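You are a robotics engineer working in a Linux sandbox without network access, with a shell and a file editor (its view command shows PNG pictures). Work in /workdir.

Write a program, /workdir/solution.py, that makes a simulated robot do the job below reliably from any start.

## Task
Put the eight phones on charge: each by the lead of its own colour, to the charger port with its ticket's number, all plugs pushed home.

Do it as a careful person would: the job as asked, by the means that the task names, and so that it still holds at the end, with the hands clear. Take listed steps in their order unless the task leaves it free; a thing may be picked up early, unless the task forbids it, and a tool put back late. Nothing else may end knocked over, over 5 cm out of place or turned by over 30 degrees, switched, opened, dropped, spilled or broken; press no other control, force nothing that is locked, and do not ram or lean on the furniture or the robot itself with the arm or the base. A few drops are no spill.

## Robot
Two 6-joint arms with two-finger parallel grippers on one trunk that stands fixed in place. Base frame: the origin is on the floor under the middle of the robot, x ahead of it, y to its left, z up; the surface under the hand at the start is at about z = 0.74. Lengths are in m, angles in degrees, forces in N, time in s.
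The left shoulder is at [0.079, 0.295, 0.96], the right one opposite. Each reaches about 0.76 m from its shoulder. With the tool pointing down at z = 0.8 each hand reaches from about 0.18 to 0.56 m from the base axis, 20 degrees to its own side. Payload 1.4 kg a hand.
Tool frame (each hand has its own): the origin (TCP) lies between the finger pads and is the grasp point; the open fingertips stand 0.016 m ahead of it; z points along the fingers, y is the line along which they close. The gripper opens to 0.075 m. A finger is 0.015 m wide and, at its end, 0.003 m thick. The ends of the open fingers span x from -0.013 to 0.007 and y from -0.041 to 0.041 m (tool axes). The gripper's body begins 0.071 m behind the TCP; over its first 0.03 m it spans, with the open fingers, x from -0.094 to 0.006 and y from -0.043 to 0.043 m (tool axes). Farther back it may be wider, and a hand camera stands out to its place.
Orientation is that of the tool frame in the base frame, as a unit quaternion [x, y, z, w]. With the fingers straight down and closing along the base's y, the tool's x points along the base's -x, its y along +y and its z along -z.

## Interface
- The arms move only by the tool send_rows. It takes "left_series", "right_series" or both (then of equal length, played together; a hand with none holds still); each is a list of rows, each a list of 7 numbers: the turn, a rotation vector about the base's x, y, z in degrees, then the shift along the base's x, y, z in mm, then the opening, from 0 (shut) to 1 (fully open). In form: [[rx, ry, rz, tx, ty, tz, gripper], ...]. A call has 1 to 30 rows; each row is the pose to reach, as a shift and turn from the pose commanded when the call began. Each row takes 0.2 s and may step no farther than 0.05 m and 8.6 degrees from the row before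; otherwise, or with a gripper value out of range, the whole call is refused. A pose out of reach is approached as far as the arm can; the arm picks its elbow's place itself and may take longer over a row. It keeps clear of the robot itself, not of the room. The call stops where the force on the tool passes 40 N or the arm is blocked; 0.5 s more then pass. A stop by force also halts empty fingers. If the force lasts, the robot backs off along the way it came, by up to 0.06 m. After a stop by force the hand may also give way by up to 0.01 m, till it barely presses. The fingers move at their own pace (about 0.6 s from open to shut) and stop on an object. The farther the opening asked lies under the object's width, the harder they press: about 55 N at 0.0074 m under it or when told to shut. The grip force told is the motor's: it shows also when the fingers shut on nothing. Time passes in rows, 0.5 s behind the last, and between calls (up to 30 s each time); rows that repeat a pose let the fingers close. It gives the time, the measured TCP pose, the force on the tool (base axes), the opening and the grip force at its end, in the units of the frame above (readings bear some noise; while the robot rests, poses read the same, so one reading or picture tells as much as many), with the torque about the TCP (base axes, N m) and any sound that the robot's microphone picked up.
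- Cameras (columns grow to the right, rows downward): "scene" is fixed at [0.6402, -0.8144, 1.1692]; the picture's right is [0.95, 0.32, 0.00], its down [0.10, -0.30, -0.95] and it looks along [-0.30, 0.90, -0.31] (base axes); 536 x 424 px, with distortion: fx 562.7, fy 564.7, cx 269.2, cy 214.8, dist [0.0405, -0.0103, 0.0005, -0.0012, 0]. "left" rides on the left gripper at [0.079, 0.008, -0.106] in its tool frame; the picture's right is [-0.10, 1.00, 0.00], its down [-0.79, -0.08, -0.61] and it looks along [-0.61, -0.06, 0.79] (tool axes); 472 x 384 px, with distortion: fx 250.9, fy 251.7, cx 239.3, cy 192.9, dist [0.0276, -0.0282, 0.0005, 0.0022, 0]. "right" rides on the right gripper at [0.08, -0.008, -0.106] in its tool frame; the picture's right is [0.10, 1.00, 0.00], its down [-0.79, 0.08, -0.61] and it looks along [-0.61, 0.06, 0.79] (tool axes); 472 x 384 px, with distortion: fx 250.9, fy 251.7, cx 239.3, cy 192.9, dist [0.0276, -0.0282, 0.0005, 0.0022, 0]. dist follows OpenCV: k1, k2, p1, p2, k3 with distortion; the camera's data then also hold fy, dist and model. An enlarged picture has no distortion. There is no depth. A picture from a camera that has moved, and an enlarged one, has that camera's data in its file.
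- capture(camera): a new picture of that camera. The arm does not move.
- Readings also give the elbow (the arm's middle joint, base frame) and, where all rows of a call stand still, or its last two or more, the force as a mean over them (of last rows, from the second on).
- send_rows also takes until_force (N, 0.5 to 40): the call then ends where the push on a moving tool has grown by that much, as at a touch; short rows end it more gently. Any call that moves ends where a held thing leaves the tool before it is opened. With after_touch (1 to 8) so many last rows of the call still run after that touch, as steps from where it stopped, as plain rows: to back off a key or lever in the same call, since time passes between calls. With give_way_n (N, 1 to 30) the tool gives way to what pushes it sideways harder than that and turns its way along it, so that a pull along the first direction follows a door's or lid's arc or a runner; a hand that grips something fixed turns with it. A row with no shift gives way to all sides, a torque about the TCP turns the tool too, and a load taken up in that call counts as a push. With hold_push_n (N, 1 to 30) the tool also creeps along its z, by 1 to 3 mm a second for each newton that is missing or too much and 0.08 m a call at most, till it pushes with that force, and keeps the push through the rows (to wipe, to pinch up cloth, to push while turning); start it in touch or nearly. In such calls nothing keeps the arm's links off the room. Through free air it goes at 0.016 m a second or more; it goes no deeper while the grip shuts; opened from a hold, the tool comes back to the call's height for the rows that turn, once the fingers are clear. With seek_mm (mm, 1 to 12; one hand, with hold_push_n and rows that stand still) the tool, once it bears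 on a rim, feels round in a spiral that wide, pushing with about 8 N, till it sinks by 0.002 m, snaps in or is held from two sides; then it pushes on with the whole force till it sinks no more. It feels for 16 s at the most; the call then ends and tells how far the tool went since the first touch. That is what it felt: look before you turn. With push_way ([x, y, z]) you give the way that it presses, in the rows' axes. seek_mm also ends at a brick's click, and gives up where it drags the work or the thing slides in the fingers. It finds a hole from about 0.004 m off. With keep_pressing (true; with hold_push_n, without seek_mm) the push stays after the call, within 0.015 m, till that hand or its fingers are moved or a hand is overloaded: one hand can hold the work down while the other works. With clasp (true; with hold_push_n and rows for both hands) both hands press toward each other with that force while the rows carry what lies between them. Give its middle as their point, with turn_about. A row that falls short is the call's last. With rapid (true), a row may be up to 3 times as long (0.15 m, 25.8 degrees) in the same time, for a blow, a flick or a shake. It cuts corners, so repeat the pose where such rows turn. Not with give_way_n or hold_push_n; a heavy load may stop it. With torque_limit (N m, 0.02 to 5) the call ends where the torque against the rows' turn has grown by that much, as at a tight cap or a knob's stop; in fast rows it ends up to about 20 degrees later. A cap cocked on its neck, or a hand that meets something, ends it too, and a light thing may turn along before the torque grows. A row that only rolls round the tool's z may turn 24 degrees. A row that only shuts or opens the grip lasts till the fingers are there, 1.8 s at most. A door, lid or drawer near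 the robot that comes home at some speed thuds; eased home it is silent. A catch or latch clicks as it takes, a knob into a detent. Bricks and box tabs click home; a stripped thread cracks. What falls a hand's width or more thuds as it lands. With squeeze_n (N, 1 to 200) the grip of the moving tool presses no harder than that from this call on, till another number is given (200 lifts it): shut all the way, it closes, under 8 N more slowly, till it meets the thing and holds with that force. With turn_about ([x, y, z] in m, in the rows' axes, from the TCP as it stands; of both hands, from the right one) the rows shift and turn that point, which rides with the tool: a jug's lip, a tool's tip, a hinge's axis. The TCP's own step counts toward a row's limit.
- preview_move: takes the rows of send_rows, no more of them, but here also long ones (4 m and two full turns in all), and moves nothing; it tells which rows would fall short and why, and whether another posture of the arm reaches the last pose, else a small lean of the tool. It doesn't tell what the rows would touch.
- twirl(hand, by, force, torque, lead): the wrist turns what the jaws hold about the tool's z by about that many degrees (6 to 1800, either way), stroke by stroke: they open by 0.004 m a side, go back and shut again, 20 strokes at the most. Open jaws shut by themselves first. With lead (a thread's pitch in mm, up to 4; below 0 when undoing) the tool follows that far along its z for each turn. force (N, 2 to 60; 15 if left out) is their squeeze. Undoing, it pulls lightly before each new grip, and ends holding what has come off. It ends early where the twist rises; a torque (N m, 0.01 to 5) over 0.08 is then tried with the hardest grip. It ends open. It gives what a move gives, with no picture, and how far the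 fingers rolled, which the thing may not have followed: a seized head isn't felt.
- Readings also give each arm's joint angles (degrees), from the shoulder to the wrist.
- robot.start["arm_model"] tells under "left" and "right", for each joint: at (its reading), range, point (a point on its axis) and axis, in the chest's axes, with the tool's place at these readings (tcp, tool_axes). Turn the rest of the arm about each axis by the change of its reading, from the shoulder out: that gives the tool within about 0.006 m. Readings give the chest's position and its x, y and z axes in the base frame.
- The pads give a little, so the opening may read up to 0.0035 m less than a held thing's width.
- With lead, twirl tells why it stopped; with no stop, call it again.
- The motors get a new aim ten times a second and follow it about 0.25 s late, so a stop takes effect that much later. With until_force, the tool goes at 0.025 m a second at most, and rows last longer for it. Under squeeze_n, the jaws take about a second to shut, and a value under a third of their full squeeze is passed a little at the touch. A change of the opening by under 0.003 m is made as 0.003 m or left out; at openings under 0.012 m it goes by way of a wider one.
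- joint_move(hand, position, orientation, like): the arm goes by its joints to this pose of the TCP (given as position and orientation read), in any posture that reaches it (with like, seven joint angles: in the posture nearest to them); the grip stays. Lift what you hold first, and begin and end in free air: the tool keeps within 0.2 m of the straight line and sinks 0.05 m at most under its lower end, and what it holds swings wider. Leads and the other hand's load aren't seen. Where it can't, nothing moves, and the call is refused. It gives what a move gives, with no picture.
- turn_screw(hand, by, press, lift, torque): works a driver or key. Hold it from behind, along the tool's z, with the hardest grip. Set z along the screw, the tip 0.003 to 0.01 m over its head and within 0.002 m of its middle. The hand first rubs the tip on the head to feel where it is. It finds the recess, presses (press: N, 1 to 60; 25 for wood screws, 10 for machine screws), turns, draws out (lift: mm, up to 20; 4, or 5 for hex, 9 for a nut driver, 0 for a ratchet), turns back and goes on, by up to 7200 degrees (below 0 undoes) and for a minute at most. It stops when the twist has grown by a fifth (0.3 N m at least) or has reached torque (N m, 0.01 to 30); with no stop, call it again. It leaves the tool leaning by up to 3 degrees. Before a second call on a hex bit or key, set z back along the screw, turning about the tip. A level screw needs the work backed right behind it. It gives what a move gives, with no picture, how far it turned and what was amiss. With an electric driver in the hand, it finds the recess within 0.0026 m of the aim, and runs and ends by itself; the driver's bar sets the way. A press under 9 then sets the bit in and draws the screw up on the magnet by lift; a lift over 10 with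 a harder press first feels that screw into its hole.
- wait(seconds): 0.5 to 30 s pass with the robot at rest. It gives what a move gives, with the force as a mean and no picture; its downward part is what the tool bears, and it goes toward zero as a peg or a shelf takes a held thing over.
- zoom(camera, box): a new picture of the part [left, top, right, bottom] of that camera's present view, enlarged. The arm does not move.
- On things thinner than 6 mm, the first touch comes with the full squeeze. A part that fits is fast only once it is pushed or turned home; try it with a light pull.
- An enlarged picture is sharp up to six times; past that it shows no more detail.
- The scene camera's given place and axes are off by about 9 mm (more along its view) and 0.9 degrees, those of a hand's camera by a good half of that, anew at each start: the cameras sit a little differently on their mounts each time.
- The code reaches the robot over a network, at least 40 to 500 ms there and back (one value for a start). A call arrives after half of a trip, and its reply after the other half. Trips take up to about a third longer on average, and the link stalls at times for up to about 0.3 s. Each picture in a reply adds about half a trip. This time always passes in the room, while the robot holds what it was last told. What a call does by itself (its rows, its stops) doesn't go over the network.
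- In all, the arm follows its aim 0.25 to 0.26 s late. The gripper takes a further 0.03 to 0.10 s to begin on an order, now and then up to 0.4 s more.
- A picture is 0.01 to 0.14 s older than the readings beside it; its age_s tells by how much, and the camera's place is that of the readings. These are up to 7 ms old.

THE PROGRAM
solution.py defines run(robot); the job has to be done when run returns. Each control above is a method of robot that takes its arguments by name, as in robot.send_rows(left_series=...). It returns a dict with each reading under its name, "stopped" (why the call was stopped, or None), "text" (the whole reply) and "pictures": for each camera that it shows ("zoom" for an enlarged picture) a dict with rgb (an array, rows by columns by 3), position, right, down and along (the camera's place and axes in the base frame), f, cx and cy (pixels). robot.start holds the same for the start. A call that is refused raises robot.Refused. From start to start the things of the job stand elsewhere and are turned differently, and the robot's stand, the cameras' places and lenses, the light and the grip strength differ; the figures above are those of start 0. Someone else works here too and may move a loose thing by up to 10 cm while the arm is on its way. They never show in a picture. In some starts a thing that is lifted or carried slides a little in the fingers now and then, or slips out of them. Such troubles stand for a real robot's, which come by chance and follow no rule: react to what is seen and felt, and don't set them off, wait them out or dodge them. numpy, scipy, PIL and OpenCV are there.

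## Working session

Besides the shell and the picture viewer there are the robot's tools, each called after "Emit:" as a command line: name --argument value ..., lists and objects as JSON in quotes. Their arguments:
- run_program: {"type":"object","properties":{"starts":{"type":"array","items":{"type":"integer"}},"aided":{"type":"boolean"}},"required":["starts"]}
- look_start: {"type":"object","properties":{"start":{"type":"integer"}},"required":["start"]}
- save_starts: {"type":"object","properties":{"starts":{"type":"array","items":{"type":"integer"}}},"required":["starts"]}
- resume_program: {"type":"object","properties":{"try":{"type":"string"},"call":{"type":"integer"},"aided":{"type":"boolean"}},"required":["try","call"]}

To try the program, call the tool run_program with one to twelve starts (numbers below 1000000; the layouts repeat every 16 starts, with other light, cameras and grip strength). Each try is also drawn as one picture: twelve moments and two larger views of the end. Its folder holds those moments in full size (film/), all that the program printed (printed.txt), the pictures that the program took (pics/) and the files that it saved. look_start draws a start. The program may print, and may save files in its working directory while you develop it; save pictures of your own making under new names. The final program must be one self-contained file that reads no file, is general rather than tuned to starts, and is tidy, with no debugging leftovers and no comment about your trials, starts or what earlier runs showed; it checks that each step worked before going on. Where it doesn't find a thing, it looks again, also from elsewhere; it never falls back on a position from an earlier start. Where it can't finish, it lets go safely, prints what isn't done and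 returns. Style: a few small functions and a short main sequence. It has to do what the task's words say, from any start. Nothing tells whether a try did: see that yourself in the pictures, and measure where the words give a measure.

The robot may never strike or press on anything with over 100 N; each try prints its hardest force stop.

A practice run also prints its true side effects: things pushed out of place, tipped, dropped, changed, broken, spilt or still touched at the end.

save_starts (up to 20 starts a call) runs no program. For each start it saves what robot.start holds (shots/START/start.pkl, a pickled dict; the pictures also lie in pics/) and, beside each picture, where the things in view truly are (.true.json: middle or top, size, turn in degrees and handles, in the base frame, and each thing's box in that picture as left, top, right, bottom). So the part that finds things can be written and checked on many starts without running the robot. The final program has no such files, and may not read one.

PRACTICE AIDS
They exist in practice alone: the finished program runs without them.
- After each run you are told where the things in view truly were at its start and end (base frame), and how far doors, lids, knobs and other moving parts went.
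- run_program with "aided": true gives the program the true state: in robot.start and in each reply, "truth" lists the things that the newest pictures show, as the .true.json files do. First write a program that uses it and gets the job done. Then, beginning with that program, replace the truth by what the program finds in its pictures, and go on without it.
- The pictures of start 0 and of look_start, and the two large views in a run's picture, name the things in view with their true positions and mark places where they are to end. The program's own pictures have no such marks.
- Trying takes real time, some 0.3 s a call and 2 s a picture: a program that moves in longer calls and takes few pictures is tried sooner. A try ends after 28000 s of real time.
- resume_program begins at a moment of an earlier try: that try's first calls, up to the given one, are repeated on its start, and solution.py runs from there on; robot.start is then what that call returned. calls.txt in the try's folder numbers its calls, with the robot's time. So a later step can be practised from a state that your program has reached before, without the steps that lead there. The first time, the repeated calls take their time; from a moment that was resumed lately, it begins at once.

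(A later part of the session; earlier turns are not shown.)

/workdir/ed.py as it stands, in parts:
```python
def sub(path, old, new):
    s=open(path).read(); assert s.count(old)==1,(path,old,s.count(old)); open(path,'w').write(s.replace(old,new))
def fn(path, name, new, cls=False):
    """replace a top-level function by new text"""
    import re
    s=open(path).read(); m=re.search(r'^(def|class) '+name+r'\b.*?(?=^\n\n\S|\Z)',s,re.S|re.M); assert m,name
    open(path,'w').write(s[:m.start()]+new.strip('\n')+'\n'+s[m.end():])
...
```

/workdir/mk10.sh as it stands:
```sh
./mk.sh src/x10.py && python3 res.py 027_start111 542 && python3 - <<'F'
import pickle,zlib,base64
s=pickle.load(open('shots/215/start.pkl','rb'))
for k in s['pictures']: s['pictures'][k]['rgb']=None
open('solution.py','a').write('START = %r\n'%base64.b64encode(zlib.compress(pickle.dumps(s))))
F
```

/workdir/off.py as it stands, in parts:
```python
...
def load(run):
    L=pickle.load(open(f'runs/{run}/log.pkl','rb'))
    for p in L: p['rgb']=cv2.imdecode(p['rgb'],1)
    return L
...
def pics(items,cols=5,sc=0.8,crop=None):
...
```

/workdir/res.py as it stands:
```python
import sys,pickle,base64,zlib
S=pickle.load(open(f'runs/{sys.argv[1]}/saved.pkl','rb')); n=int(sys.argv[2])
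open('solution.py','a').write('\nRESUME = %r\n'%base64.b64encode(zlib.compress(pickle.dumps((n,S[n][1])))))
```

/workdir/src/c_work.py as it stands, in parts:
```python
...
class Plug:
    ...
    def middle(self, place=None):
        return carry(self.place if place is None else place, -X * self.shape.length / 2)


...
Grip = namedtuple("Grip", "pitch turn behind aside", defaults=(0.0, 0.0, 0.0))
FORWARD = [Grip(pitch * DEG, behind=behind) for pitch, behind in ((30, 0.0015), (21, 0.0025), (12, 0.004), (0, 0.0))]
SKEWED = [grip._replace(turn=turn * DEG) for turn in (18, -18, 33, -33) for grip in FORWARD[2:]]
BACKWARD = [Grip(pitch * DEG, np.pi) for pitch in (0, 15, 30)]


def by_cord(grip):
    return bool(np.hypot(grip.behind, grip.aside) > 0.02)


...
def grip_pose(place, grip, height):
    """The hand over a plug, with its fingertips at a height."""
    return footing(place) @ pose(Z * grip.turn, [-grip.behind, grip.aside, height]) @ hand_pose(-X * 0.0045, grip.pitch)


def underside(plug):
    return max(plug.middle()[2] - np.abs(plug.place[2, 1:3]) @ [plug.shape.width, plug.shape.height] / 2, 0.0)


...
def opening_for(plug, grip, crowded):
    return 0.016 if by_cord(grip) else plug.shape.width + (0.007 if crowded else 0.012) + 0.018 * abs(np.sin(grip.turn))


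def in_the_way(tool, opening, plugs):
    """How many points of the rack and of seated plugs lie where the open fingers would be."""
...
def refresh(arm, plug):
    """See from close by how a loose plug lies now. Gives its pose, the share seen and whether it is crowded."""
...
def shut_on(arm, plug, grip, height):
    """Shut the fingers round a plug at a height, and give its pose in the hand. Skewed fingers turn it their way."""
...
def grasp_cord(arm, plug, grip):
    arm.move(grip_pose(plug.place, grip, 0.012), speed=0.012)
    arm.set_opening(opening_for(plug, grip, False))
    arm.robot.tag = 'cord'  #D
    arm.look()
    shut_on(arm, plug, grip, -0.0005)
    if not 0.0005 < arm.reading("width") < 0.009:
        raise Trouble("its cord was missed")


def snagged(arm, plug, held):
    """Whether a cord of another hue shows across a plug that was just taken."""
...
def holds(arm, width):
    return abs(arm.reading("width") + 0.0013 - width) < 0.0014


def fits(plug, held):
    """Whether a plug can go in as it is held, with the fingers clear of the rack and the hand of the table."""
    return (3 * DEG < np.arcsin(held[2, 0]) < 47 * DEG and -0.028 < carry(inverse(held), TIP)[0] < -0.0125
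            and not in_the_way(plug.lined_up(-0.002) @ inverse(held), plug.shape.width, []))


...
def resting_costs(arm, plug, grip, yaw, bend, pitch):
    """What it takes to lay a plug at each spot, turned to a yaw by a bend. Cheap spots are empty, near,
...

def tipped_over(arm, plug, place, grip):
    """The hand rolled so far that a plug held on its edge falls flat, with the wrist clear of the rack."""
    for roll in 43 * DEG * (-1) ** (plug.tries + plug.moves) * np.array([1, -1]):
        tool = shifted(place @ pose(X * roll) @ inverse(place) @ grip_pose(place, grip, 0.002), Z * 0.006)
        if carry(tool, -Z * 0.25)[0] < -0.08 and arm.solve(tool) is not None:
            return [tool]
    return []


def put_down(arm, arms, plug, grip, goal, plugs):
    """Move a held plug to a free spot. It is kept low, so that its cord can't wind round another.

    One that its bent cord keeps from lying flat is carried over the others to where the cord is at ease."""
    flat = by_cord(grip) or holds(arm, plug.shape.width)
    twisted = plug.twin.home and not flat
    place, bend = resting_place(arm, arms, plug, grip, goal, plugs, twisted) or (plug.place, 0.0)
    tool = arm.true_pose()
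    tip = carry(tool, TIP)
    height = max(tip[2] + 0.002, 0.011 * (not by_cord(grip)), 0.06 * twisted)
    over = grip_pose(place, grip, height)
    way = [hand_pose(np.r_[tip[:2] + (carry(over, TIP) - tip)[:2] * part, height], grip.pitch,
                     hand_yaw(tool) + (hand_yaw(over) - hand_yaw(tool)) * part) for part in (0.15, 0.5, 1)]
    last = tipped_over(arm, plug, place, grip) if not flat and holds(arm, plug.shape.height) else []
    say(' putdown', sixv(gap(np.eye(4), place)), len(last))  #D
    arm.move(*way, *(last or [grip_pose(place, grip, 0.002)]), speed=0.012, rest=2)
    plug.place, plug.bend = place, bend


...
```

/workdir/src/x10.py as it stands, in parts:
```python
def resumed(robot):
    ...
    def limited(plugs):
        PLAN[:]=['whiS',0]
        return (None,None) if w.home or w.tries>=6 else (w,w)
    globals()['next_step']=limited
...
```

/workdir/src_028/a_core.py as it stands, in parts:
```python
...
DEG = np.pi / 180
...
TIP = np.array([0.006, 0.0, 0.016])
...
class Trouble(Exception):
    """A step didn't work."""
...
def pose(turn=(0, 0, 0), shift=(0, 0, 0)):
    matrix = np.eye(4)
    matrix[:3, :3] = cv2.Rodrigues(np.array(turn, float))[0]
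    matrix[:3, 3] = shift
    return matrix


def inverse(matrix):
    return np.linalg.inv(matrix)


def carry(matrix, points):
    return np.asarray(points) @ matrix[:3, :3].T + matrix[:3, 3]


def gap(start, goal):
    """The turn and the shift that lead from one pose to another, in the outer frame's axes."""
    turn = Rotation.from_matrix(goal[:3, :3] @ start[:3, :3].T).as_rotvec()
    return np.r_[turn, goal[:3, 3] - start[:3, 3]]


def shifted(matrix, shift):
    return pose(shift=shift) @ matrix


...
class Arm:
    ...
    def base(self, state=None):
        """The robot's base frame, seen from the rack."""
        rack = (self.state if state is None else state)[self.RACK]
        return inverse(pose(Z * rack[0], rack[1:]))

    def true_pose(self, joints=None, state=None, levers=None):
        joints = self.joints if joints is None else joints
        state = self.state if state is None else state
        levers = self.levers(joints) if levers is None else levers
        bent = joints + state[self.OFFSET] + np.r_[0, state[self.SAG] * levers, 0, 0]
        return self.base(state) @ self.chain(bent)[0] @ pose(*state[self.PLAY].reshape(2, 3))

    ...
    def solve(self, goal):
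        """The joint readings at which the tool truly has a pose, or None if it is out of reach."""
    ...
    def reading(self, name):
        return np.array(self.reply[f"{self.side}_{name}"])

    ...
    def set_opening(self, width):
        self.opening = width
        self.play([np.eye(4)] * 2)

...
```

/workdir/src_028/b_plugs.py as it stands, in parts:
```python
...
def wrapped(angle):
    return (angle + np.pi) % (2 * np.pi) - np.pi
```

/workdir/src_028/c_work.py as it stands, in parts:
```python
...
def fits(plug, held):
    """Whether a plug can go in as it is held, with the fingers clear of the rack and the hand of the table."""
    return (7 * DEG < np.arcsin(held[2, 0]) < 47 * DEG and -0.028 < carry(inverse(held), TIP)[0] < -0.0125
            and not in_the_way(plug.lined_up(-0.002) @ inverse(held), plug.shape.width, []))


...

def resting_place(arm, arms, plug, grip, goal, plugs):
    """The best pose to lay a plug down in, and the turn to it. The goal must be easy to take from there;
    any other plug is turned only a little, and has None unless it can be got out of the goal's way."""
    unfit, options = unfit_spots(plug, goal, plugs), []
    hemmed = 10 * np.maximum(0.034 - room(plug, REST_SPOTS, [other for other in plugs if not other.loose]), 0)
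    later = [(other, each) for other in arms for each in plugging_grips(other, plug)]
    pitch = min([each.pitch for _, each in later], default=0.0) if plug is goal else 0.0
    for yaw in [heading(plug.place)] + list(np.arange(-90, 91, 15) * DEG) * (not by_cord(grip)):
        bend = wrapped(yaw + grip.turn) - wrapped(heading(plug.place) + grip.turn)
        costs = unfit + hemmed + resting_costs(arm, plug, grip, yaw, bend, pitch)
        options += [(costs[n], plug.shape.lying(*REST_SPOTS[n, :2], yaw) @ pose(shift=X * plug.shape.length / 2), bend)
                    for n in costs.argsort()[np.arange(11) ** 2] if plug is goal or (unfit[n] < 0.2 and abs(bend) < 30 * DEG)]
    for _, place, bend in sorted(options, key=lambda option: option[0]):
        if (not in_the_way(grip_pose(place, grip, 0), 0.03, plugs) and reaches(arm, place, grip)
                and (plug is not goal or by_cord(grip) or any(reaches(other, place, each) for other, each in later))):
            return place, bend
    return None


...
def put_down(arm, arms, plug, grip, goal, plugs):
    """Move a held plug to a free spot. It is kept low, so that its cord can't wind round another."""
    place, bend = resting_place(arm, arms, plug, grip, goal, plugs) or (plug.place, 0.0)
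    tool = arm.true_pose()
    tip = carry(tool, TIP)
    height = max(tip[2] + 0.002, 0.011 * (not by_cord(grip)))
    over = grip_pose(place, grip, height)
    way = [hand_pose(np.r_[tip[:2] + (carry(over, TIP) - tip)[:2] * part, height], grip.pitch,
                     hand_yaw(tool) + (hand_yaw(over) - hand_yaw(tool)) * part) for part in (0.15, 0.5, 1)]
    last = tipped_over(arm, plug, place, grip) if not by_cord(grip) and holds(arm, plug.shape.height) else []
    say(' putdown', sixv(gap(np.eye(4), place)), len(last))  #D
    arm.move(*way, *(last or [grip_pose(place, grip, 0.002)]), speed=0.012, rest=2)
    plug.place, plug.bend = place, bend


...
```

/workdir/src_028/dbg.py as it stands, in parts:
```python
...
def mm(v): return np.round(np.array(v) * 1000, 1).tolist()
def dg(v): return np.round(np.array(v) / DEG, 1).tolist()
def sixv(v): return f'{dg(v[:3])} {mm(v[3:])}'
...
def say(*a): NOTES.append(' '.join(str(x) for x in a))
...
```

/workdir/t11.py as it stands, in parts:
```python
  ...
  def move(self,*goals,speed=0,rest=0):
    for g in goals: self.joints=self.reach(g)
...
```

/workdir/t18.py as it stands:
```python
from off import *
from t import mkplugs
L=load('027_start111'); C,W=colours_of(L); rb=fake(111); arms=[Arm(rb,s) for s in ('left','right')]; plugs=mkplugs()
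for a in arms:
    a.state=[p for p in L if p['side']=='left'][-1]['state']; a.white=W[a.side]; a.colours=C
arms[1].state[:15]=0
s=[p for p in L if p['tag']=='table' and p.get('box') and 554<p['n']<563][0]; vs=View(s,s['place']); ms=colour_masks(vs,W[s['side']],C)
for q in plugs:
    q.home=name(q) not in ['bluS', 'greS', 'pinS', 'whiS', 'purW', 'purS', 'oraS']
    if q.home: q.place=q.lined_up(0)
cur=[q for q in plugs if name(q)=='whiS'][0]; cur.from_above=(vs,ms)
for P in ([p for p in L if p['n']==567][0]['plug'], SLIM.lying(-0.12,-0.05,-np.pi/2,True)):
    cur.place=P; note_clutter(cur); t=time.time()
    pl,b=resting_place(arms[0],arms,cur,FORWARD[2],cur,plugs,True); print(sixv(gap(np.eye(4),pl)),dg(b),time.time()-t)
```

Emit:
resume_program --try "028_start215" --call 747

```text
start 215: the program ran to its end; ended at 1459 s after 128 calls; force stops 0; side effects: none; picture: runs/032_start215/film.png
truly, at the start (base frame, m): red charging lead middle [0.311, 0.274, 0.742]; red wide plug middle [0.392, 0.307, 0.745], turned -81.0 degrees; red slim plug middle [0.397, 0.267, 0.744], turned -81.0 degrees; yellow charging lead middle [0.324, 0.091, 0.742]; yellow wide plug middle [0.399, 0.136, 0.745], turned -72.0 degrees; yellow slim plug middle [0.41, 0.098, 0.744], turned -72.0 degrees; blue charging lead middle [0.319, 0.412, 0.742]; blue wide plug middle [0.403, 0.392, 0.745], turned -117.0 degrees; blue slim plug middle [0.384, 0.357, 0.744], turned -117.0 degrees; white charging lead middle [0.262, -0.024, 0.744]; white wide plug middle [0.344, -0.029, 0.745], turned -109.0 degrees; white slim plug middle [0.341, -0.067, 0.744], turned -107.0 degrees; green charging lead middle [0.243, 0.194, 0.742]; green wide plug middle [0.33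, 0.198, 0.745], turned -100.0 degrees; green slim plug middle [0.322, 0.159, 0.744], turned -100.0 degrees; pink charging lead middle [0.259, 0.03, 0.744]
truly, at the end (base frame, m): red charging lead middle [0.406, 0.343, 0.78]; red wide plug middle [0.454, 0.294, 0.76], turned -90.0 degrees; red slim plug middle [0.497, 0.348, 0.798], turned -90.0 degrees; yellow charging lead middle [0.416, 0.205, 0.778]; yellow wide plug middle [0.454, 0.212, 0.76], turned -90.0 degrees; yellow slim plug middle [0.497, 0.266, 0.797], turned -90.0 degrees; blue charging lead middle [0.414, 0.273, 0.774]; blue wide plug middle [0.454, 0.376, 0.76], turned -89.0 degrees; blue slim plug middle [0.497, 0.184, 0.798], turned -90.0 degrees; white charging lead middle [0.36, 0.004, 0.749]; white wide plug middle [0.453, -0.032, 0.759], turned -97.0 degrees; white slim plug middle [0.396, -0.031, 0.748], turned -81.0 degrees; green charging lead middle [0.41, 0.097, 0.788]; green wide plug middle [0.454, 0.131, 0.76], turned -91.0 degrees; green slim plug middle [0.497, 0.02, 0.797], turned -90.0 degrees; pink charging lead middle [0.344, 0.017, 0.748]
not done: ['pinS', 'whiS', 'purS']
tries 6 moves 0
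```

Emit:
resume_program --try "027_start111" --call 542

```text
start 111: the program ran to its end; ended at 971 s after 107 calls; force stops 0; side effects: none; picture: runs/033_start111/film.png
truly, at the start (base frame, m): red charging lead middle [0.295, 0.248, 0.742]; red wide plug middle [0.364, 0.302, 0.745], turned -65.0 degrees; red slim plug middle [0.38, 0.265, 0.744], turned -65.0 degrees; yellow charging lead middle [0.338, 0.114, 0.742]; yellow wide plug middle [0.419, 0.145, 0.745], turned -83.0 degrees; yellow slim plug middle [0.423, 0.105, 0.744], turned -83.0 degrees; blue charging lead middle [0.233, 0.354, 0.742]; blue wide plug middle [0.312, 0.391, 0.745], turned -78.0 degrees; blue slim plug middle [0.319, 0.351, 0.744], turned -78.0 degrees; white charging lead middle [0.299, -0.052, 0.742]; white wide plug middle [0.384, -0.033, 0.745], turned -90.0 degrees; white slim plug middle [0.382, -0.073, 0.744], turned -90.0 degrees; green charging lead middle [0.232, 0.15, 0.743]; green wide plug middle [0.316, 0.16, 0.745], turned -97.0 degrees; green slim plug middle [0.315, 0.119, 0.745], turned -99.0 degrees; pink charging lead middle [0.339, 0.013, 0.742]
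truly, at the end (base frame, m): red charging lead middle [0.405, 0.342, 0.781]; red wide plug middle [0.454, 0.294, 0.76], turned -90.0 degrees; red slim plug middle [0.497, 0.348, 0.798], turned -90.0 degrees; yellow charging lead middle [0.403, 0.239, 0.771]; yellow wide plug middle [0.454, 0.212, 0.76], turned -90.0 degrees; yellow slim plug middle [0.497, 0.266, 0.798], turned -90.0 degrees; blue charging lead middle [0.356, 0.394, 0.746]; blue wide plug middle [0.454, 0.376, 0.76], turned -91.0 degrees; blue slim plug middle [0.367, 0.307, 0.744], turned -153.0 degrees; white charging lead middle [0.362, -0.024, 0.754]; white wide plug middle [0.455, -0.034, 0.76], turned -90.0 degrees; white slim plug middle [0.402, -0.085, 0.749], turned 179.0 degrees; green charging lead middle [0.39, 0.171, 0.761]; green wide plug middle [0.454, 0.13, 0.76], turned -90.0 degrees; green slim plug middle [0.391, 0.094, 0.747], turned -3.0 degrees; pink charging lead middle [0.361, 0.041, 0.747]
not done: ['bluS', 'greS', 'pinS', 'whiS', 'purW', 'purS', 'oraS']
tries 9 moves 0
```

```bash
cd /workdir; for r in 032_start215 033_start111; do python3 summ.py -f $r | cut -c1-200; done; cat > t16.py <<'E'
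from off import *
it=[]
for r in ('032_start215','033_start111'):
    L=load(r); it.append((r,[p['n'] for p in L if p['tag'] in('table','low') and p.get('box')][1:10]+[p['n'] for p in L if p['tag']=='end'][-1:]))
    for p in L:
        if p['tag']=='low' and 'plug' in p: print(p['n'],np.round(Rotation.from_matrix(p['plug'][:3,:3]).as_euler('ZYX',degrees=True)),mm(p['plug'][:3,3]))
pics(it,cols=5,sc=0.72)
E
python3 t16.py
```

```text
## 032_start215
[28] whiS S.88 C.98 H.96^4 L.94 w7.2 PUT(-47,-120,0,r1)
[44] whiS S.73 C.64 H.81~6^4 L.81 w7.4 PUT(-47,-120,0,r1)
[63] whiS S.77 C.79 H.72~6^8 L.7 w7.2 PUT(-47,-120,0,r1)
[82] whiS S.73 C.71 H.94^3 L.96 w13.5 PUT(-47,-120,0,r0)
[101] whiS S.75 C.72 H.97 L.79 dn[2.6,0.3,0.4] w7.6 PUT(-47,-120,0,r1)
## 033_start111
[542] whiS S.75 C.79^5 G12/0/4 H.97^4 L.98 w13.9 PUT(-47,-170,0,r0)
[560] whiS S.81 C.99 H.95 L.79 dn[2.7,-2.5,4.7] w7.4 PUT(-47,-170,0,r1)
[579] whiS S.77 C.94 H.93 L.97 w7.4 PUT(-47,-170,0,r1)
[598] whiS S.8 C.93 H.96^2 G21/0/2 H.97^-2 L.91 w7.5 PUT(-47,-170,0,r1)
[622] whiS S.78 C.93 H.97 L.87 w7.5 PUT(-47,-170,0,r1)
40 [-101.    1.   69.] [-125.6, -19.2, 7.6]
59 [12.  2. 58.] [-47.8, -118.7, 7.0]
78 [ 12. -13.  51.] [-58.0, -116.1, 14.1]
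97 [13.  1. 51.] [-51.8, -118.1, 7.5]
116 [13.  0. 50.] [-52.6, -116.5, 7.0]
555 [  9.  22. -26.] [-36.9, 90.9, 8.6]
575 [ 0.  6. 91.] [-49.0, -180.3, 6.4]
594 [-3.  8. 90.] [-55.0, -175.1, 6.4]
618 [ 1.  1. 90.] [-50.5, -173.9, 6.3]
637 [ 2.  2. 91.] [-47.3, -174.2, 6.0]
```

View /workdir/v/a.png

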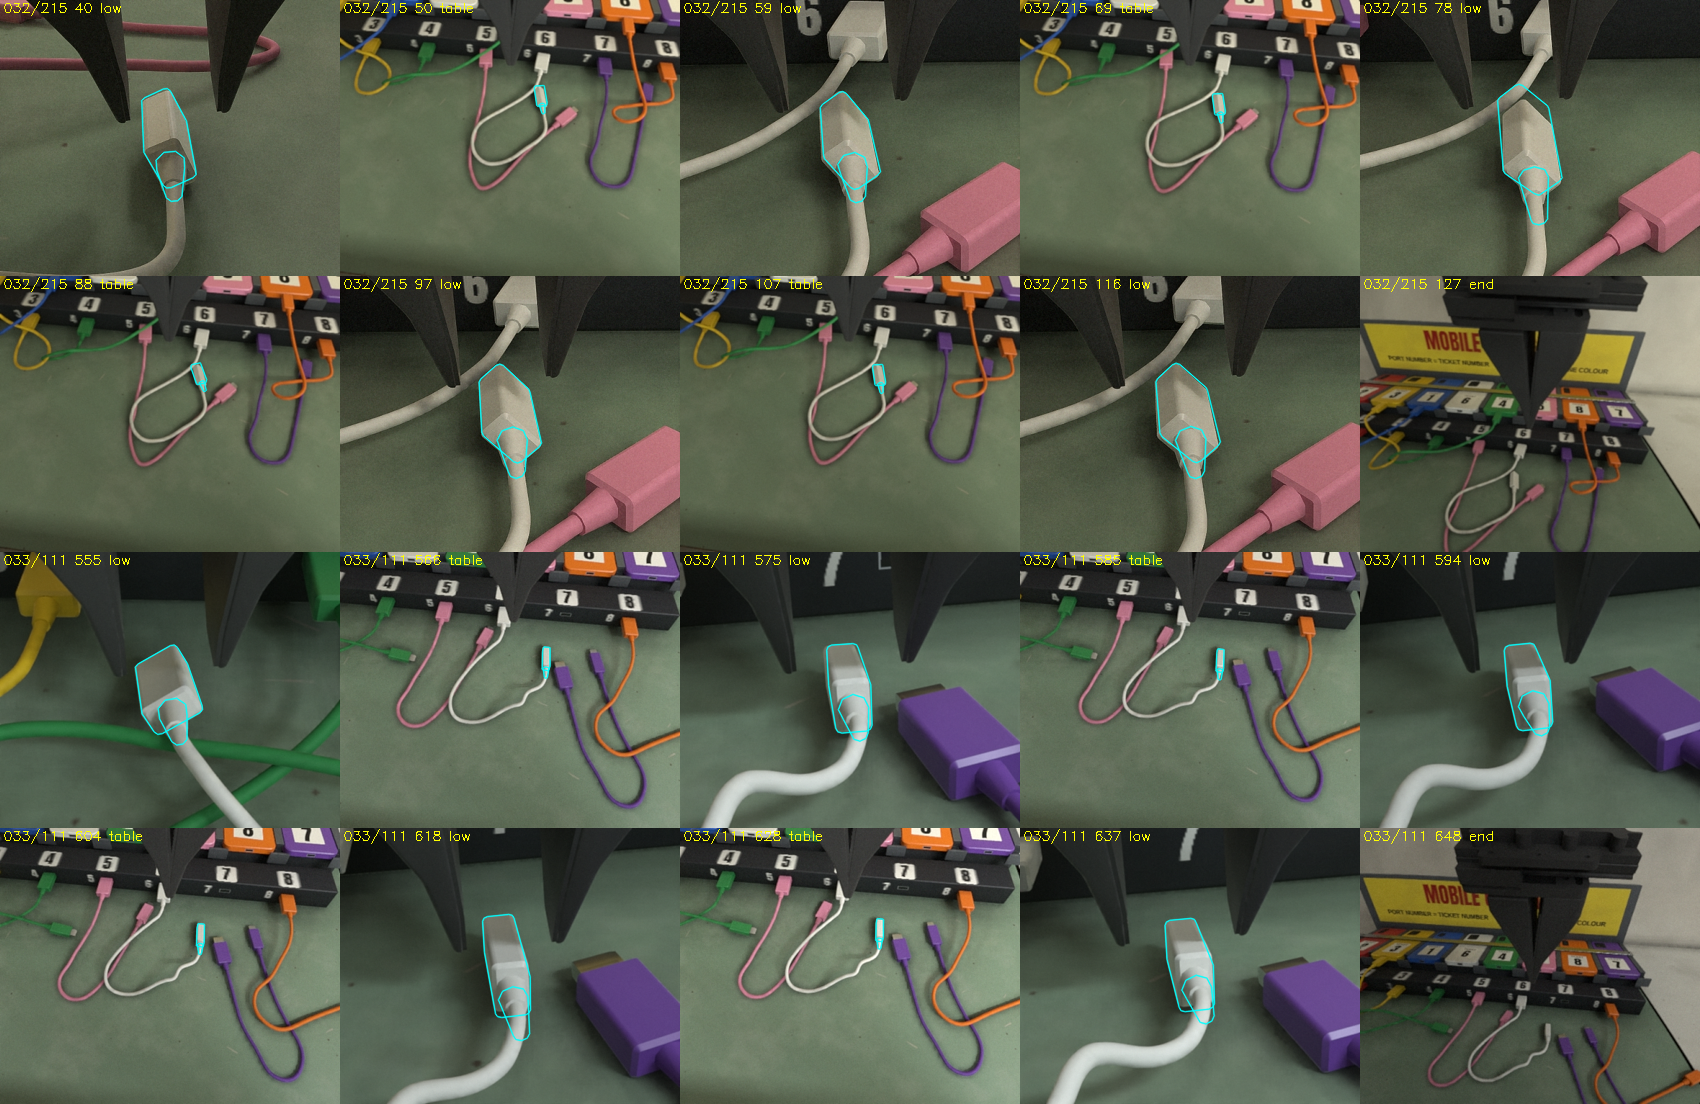

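```bash
cd /workdir; cat > t19.py <<'E'
import re,glob,numpy as np
from scipy.spatial.transform import Rotation
out=[]
for f in sorted(glob.glob('runs/0[123]*/notes.txt')):
    if f<'runs/019': continue
    h=None
    for l in open(f):
        w=l.split()
        if w[:2]==['see','hover']:
            v=eval(re.findall(r'\[.*?\]',l)[0]); M=Rotation.from_rotvec(v,degrees=True).as_matrix(); h=(np.degrees(np.arctan2(M[2,1],M[2,2]))+90)%180-90; sh=w[2]
        if w[:1]==['width'] and h is not None:
            if abs(h)>8 and abs(h)<80 and float(w[1])>0.005: out.append((round(abs(h)),round(float(w[1])*1000,1),f[5:8]))
            h=None
        if w[:1]==['PLUG']: h=None
print(' '.join(f'{a}:{b}({c})' for a,b,c in sorted(out)))
E
python3 t19.py
```

```text
9:13.7(019) 10:7.6(021) 10:15.9(019) 11:16.3(026) 12:11.6(021) 14:7.6(021) 14:11.7(023) 15:11.7(026) 15:11.8(026) 21:11.7(026) 21:13.8(026) 25:15.9(019) 26:13.9(033) 26:17.9(026) 33:14.1(031) 34:14.1(026) 34:14.1(026) 34:14.1(027) 34:17.8(026) 35:17.6(026) 35:17.6(026) 35:17.6(026) 38:7.4(026) 41:7.4(027) 49:13.4(026) 51:7.2(032) 51:7.6(032) 51:13.5(032) 55:7.4(030) 58:7.4(032) 64:7.2(030) 67:7.4(031) 68:8.6(021) 68:8.6(021) 69:7.2(032) 69:8.6(021) 69:8.6(021) 69:8.6(021) 69:8.6(021) 69:8.6(021) 70:7.2(030) 70:7.5(031) 70:8.6(021) 70:8.6(021) 70:8.6(021) 70:8.6(021) 70:8.6(021) 71:8.6(021) 71:8.6(021) 72:7.4(031) 72:7.4(031) 74:7.4(031) 75:8.6(021)
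```

```bash
cd /workdir; cp -r src src_033; cp src_028/c_work.py src/c_work.py; cat > e1.py <<'E'
from ed import *
sub(C,'''    return (7 * DEG < np.arcsin(held[2, 0])''','''    return (3 * DEG < np.arcsin(held[2, 0])''')
sub(C,'''def underside(plug):''','''def rolled(tool, place, roll):
    """The hand rolled about a plug's length."""
    return place @ pose(X * roll) @ inverse(place) @ tool


def wrist_is_free(arm, tool):
    """Whether a rolled hand is in reach, with its wrist clear of the rack and of the robot."""
    wrist = carry(tool, -Z * 0.25)
    return wrist[0] < -0.08 and carry(inverse(arm.base()), wrist)[0] > 0.17 and arm.solve(tool) is not None


def underside(plug):''')
fn(C,'shut_on','''def shut_on(arm, plug, tool):
    """Shut the fingers round a plug, and give its pose in the hand. Skewed fingers turn it their way."""
    arm.move(tool, speed=0.008, rest=2)
    say('  down', sixv(gap(tool, arm.true_pose())))  #D
    arm.set_opening(0)
    say('  width', arm.reading("width"), arm.reading("grip_force"))  #D
    held = inverse(arm.true_pose()) @ plug.place
    return pose(Y * np.arctan2(-held[2, 0], held[0, 0]), held[:3, 3] * [1, 0, 1])
''')
sub(C,'''    shut_on(arm, plug, grip, -0.0005)''','''    shut_on(arm, plug, grip_pose(plug.place, grip, -0.0005))''')
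fn(C,'grasp','''def slant(arm, plug, grip):
    """How far to roll the hand for a plug that its twisted cord holds aslant."""
    lean = wrapped(2 * np.arctan2(*plug.place[2, 1:3])) / 2
    roll = np.clip(lean, -MOST_ROLL, MOST_ROLL)
    tool = rolled(grip_pose(plug.place, grip, plug.middle()[2]), plug.place, roll)
    return roll * (17 * DEG < abs(lean) < 64 * DEG and grip in FORWARD and wrist_is_free(arm, tool))


def grasp(arm, plug, grip, crowded, plugs):
    """Take a plug, and nothing with it, and give its pose in the hand.

    The fingers come down shut and open just over it, so that cords in the air are kept out from between them."""
    def at(height):
        return rolled(grip_pose(plug.place, grip, height), plug.place, roll)

    def over():
        return at(carry(plug.place, plug.shape.body)[:, 2].max() + 0.004)
    roll = slant(arm, plug, grip)
    if roll: say('  ROLL', dg(roll))  #D
    tight = in_the_way(at(underside(plug)), opening_for(plug, grip, False), plugs) > 0
    crowded = tight or roll != 0 or crowded != (plug.tries % 3 == 2)
    arm.move(over(), speed=0.012)
    arm.set_opening(opening_for(plug, grip, crowded))
    arm.robot.tag = 'low'  #D
    place, share, _ = refresh(arm, plug)
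    if share > 0.6 and place[:3, 0] @ plug.place[:3, 0] > 0 and np.linalg.norm(gap(plug.place, place)[3:]) > 0.002:
        plug.place = place
        arm.move(over(), speed=0.008)
    height = plug.middle()[2] - 0.0025 if roll else underside(plug) + (0.0035 if crowded and plug.loose else 0.0008)
    held = shut_on(arm, plug, at(height))
    if arm.reading("width") < 0.0004 and plug.on_table and height > 0.002 and not roll:
        arm.set_opening(opening_for(plug, grip, False))
        held = shut_on(arm, plug, at(0.0008))
    arm.robot.tag = 'snag'  #D
    if arm.reading("width") < 0.0066 or (plug.loose and plug.tries < 9 and snagged(arm, plug, held)):
        raise Trouble("it wasn't taken cleanly")
    return held
''')
sub(C,'''BACKWARD = [Grip(pitch * DEG, np.pi) for pitch in (0, 15, 30)]
''','''BACKWARD = [Grip(pitch * DEG, np.pi) for pitch in (0, 15, 30)]
MOST_ROLL = 43 * DEG
''')
fn(C,'tipped_over','''def tipped_over(arm, plug, place, grip):
    """The hand rolled so far that a plug held on its edge falls flat."""
    tools = [shifted(rolled(grip_pose(place, grip, 0.002), place, side * MOST_ROLL), Z * 0.006)
             for side in (-1) ** (plug.tries + plug.moves) * np.array([1, -1])]
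    return [tool for tool in tools if wrist_is_free(arm, tool)][:1]
''')
sub(C,'''def resting_place(arm, arms, plug, grip, goal, plugs):
    """The best pose to lay a plug down in, and the turn to it. The goal must be easy to take from there;
    any other plug is turned only a little, and has None unless it can be got out of the goal's way."""''',
'''def resting_place(arm, arms, plug, grip, goal, plugs, flat=True):
    """The best pose to lay a plug down in, and the turn to it. The goal must be easy to take from there;
    any other plug is turned only a little, and has None unless it can be got out of the goal's way.
    One that wouldn't lie flat is laid another way at each try, since its cord then rolls it differently."""''')
sub(C,'''        costs = unfit + hemmed + resting_costs(arm, plug, grip, yaw, bend, pitch)
''','''        costs = unfit + hemmed + resting_costs(arm, plug, grip, yaw, bend, pitch)
        costs += 0.4 * (not flat) * abs(yaw - 0.8 * np.sin(2.4 * plug.tries))
''')
sub(C,'''    place, bend = resting_place(arm, arms, plug, grip, goal, plugs) or (plug.place, 0.0)
''','''    flat = by_cord(grip) or holds(arm, plug.shape.width)
    place, bend = resting_place(arm, arms, plug, grip, goal, plugs, flat) or (plug.place, 0.0)
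''')
sub(C,'''if not by_cord(grip) and holds(arm, plug.shape.height) else []''','''if not flat and holds(arm, plug.shape.height) else []''')
E
python3 e1.py; grep -n "def lean\|lean\b" src/c_work.py | head; sed -i 's/    lean = wrapped(2 \* np.arctan2/    tilt = wrapped(2 * np.arctan2/; s/roll = np.clip(lean,/roll = np.clip(tilt,/; s/17 \* DEG < abs(lean)/17 * DEG < abs(tilt)/' src/c_work.py
sed -i 's/w.tries>=6/w.tries>=7/' src/x10.py; sh mk10.sh; timeout 500 python3 t11.py 025_start101 2>&1 | tail -3 | cut -c1-200
cat >> t18.py <<'E'
L2=load('032_start215')
for P in ([p for p in L if p['n']==567][0]['plug'],[p for p in L2 if p['n']==97][0]['plug'],[p for p in L2 if p['n']==40][0]['plug']):
    cur.place=P
    for g in FORWARD[:3]:
        r=slant(arms[0],cur,g); T=rolled(grip_pose(P,g,cur.middle()[2]-0.0025),P,r)
        print(dg(r),'rel',dg(np.arcsin((inverse(T)@P)[1,2])),'low tip',mm(min(carry(T,TIP+Y*s*0.0095)[2] for s in(-1,1))),mm(carry(inverse(P),carry(T,TIP))))
E
sed -i 's/cur,plugs,True)/cur,plugs,False)/' t18.py; python3 t18.py
```

```text
84:# Where the fingertips are held to look over the table: ahead of the robot, aside from the plug, their height and lean.
319:# A grip: how far the fingers lean forward, how far the hand is turned against the plug, and where the pads
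518:    lean = wrapped(2 * np.arctan2(*plug.place[2, 1:3])) / 2
519:    roll = np.clip(lean, -MOST_ROLL, MOST_ROLL)
521:    return roll * (17 * DEG < abs(lean) < 64 * DEG and grip in FORWARD and wrist_is_free(arm, tool))
580:    easy on its cord, and far enough ahead for the fingers now, and for fingers with a lean later on."""
668:def lean(arm, aim, place, held, force):
689:            aim = lean(arm, aim, shifted(plug.lined_up(depth), aside), held, force)
700:    lean(arm, aim, plug.place, held, 0)
025_start101 390greS 21/0/2 r21.8 | 615pinS 21/0/2 r46.6!
[0.0, 0.0, 0.0] [-107.0, 60.0, 4.2] -4.4 0.06931090354919434
[0.0, 0.0, 0.0] [-107.0, 20.0, 4.2] 90.0 0.07543754577636719
-32.1 rel -0.0 low tip 4.5 [-17.8, 0.0, -4.4]
-32.1 rel 0.0 low tip 4.6 [-18.7, 0.0, -4.8]
-32.1 rel -0.0 low tip 4.7 [-20.1, 0.0, -5.3]
0.0 rel -51.1 low tip 5.2 [-19.0, -2.0, -1.6]
0.0 rel -51.1 low tip 5.2 [-20.0, -2.0, -1.6]
0.0 rel -51.1 low tip 5.2 [-21.5, -2.1, -1.7]
0.0 rel -68.7 low tip 5.3 [-19.0, -2.4, -0.9]
0.0 rel -68.7 low tip 5.3 [-20.0, -2.4, -0.9]
0.0 rel -68.7 low tip 5.3 [-21.5, -2.4, -0.9]
```

```bash
cd /workdir && ls && wc -l src/*.py && cat mk10.sh && cat src/x10.py && cat t18.py
```

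```text
ba.py
ba2.py
base.py
cal.pkl
e1.py
ed.py
ev_held.py
final.py
final_028.py
fp.py
geo.py
kin.py
lay.py
lm.py
m.py
mk.sh
mk10.sh
mock.py
mont.py
off.py
pics
res.py
runs
shots
solution.py
src
src_012
src_014
src_016
src_017
src_019
src_021
src_022
src_023
src_025
src_027
src_028
src_033
start0
summ.py
t.py
t10.py
t11.py
t12.py
t13.py
t14.py
t15.py
t16.py
t17.py
t18.py
t19.py
t2.py
t3.py
t4.py
t5.py
t6.py
t7.py
t8.py
t9.py
v
  423 src/a_core.py
  298 src/b_plugs.py
  808 src/c_work.py
   93 src/dbg.py
   17 src/x1.py
   29 src/x10.py
   39 src/x2.py
  103 src/x3.py
   21 src/x4.py
   18 src/x5.py
   13 src/x6.py
    4 src/x7.py
    9 src/x8.py
    9 src/x9.py
 1884 total
./mk.sh src/x10.py && python3 res.py 027_start111 542 && python3 - <<'F'
import pickle,zlib,base64
s=pickle.load(open('shots/215/start.pkl','rb'))
for k in s['pictures']: s['pictures'][k]['rgb']=None
open('solution.py','a').write('START = %r\n'%base64.b64encode(zlib.compress(pickle.dumps(s))))
F
def resumed(robot):
    import base64, zlib
    if robot.start['time_s'] < 1000:
        S=restore(robot); arms,plugs=S['arms'],S['plugs']
    else:
        now=robot.start; st=pickle.loads(zlib.decompress(base64.b64decode(START)))
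        for k in st['pictures']: st['pictures'][k]['rgb']=np.zeros((384,472,3),np.uint8)
        robot.start=st; arms=[Arm(robot,s) for s in ('left','right')]; robot.arms=arms
        for a in arms: a.note(now)
        def read_rack(arms):
            colours=[]
            for slot in range(8):
                if slot % 2 == 0:
                    arm, view = look_from(arms, [-0.03, ROW[slot] - 0.055, 0.16], 30 * DEG); arm.white = label_white(view)
                colours.append(phone_colour(view, slot) / arm.white)
            return np.array(colours), np.array([1,2,0,5,3,4,7,6])
        real=survey; globals().update(read_rack=read_rack, survey=lambda *a: None)
        plugs=get_ready(arms); globals().update(survey=real)
        for p in plugs:
            if name(p) not in ('whiS','pinS','purS'): p.home, p.place = True, p.lined_up(0)
            if name(p)=='whiS': p.place=p.shape.lying(-0.13,-0.04,0)
    note_colours(arms)
    w=[p for p in plugs if name(p)=='whiS'][0]; w.tries=1
    def limited(plugs):
        PLAN[:]=['whiS',0]
        return (None,None) if w.home or w.tries>=7 else (w,w)
    globals()['next_step']=limited
    work_through(arms,plugs); print('not done:',[name(p) for p in plugs if not p.home]); last_looks(arms,plugs); take_turn(None,arms)
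run=guarded(resumed)
from off import *
from t import mkplugs
L=load('027_start111'); C,W=colours_of(L); rb=fake(111); arms=[Arm(rb,s) for s in ('left','right')]; plugs=mkplugs()
for a in arms:
    a.state=[p for p in L if p['side']=='left'][-1]['state']; a.white=W[a.side]; a.colours=C
arms[1].state[:15]=0
s=[p for p in L if p['tag']=='table' and p.get('box') and 554<p['n']<563][0]; vs=View(s,s['place']); ms=colour_masks(vs,W[s['side']],C)
for q in plugs:
    q.home=name(q) not in ['bluS', 'greS', 'pinS', 'whiS', 'purW', 'purS', 'oraS']
    if q.home: q.place=q.lined_up(0)
cur=[q for q in plugs if name(q)=='whiS'][0]; cur.from_above=(vs,ms)
for P in ([p for p in L if p['n']==567][0]['plug'], SLIM.lying(-0.12,-0.05,-np.pi/2,True)):
    cur.place=P; note_clutter(cur); t=time.time()
    pl,b=resting_place(arms[0],arms,cur,FORWARD[2],cur,plugs,False); print(sixv(gap(np.eye(4),pl)),dg(b),time.time()-t)
L2=load('032_start215')
for P in ([p for p in L if p['n']==567][0]['plug'],[p for p in L2 if p['n']==97][0]['plug'],[p for p in L2 if p['n']==40][0]['plug']):
    cur.place=P
    for g in FORWARD[:3]:
        r=slant(arms[0],cur,g); T=rolled(grip_pose(P,g,cur.middle()[2]-0.0025),P,r)
        print(dg(r),'rel',dg(np.arcsin((inverse(T)@P)[1,2])),'low tip',mm(min(carry(T,TIP+Y*s*0.0095)[2] for s in(-1,1))),mm(carry(inverse(P),carry(T,TIP))))
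```

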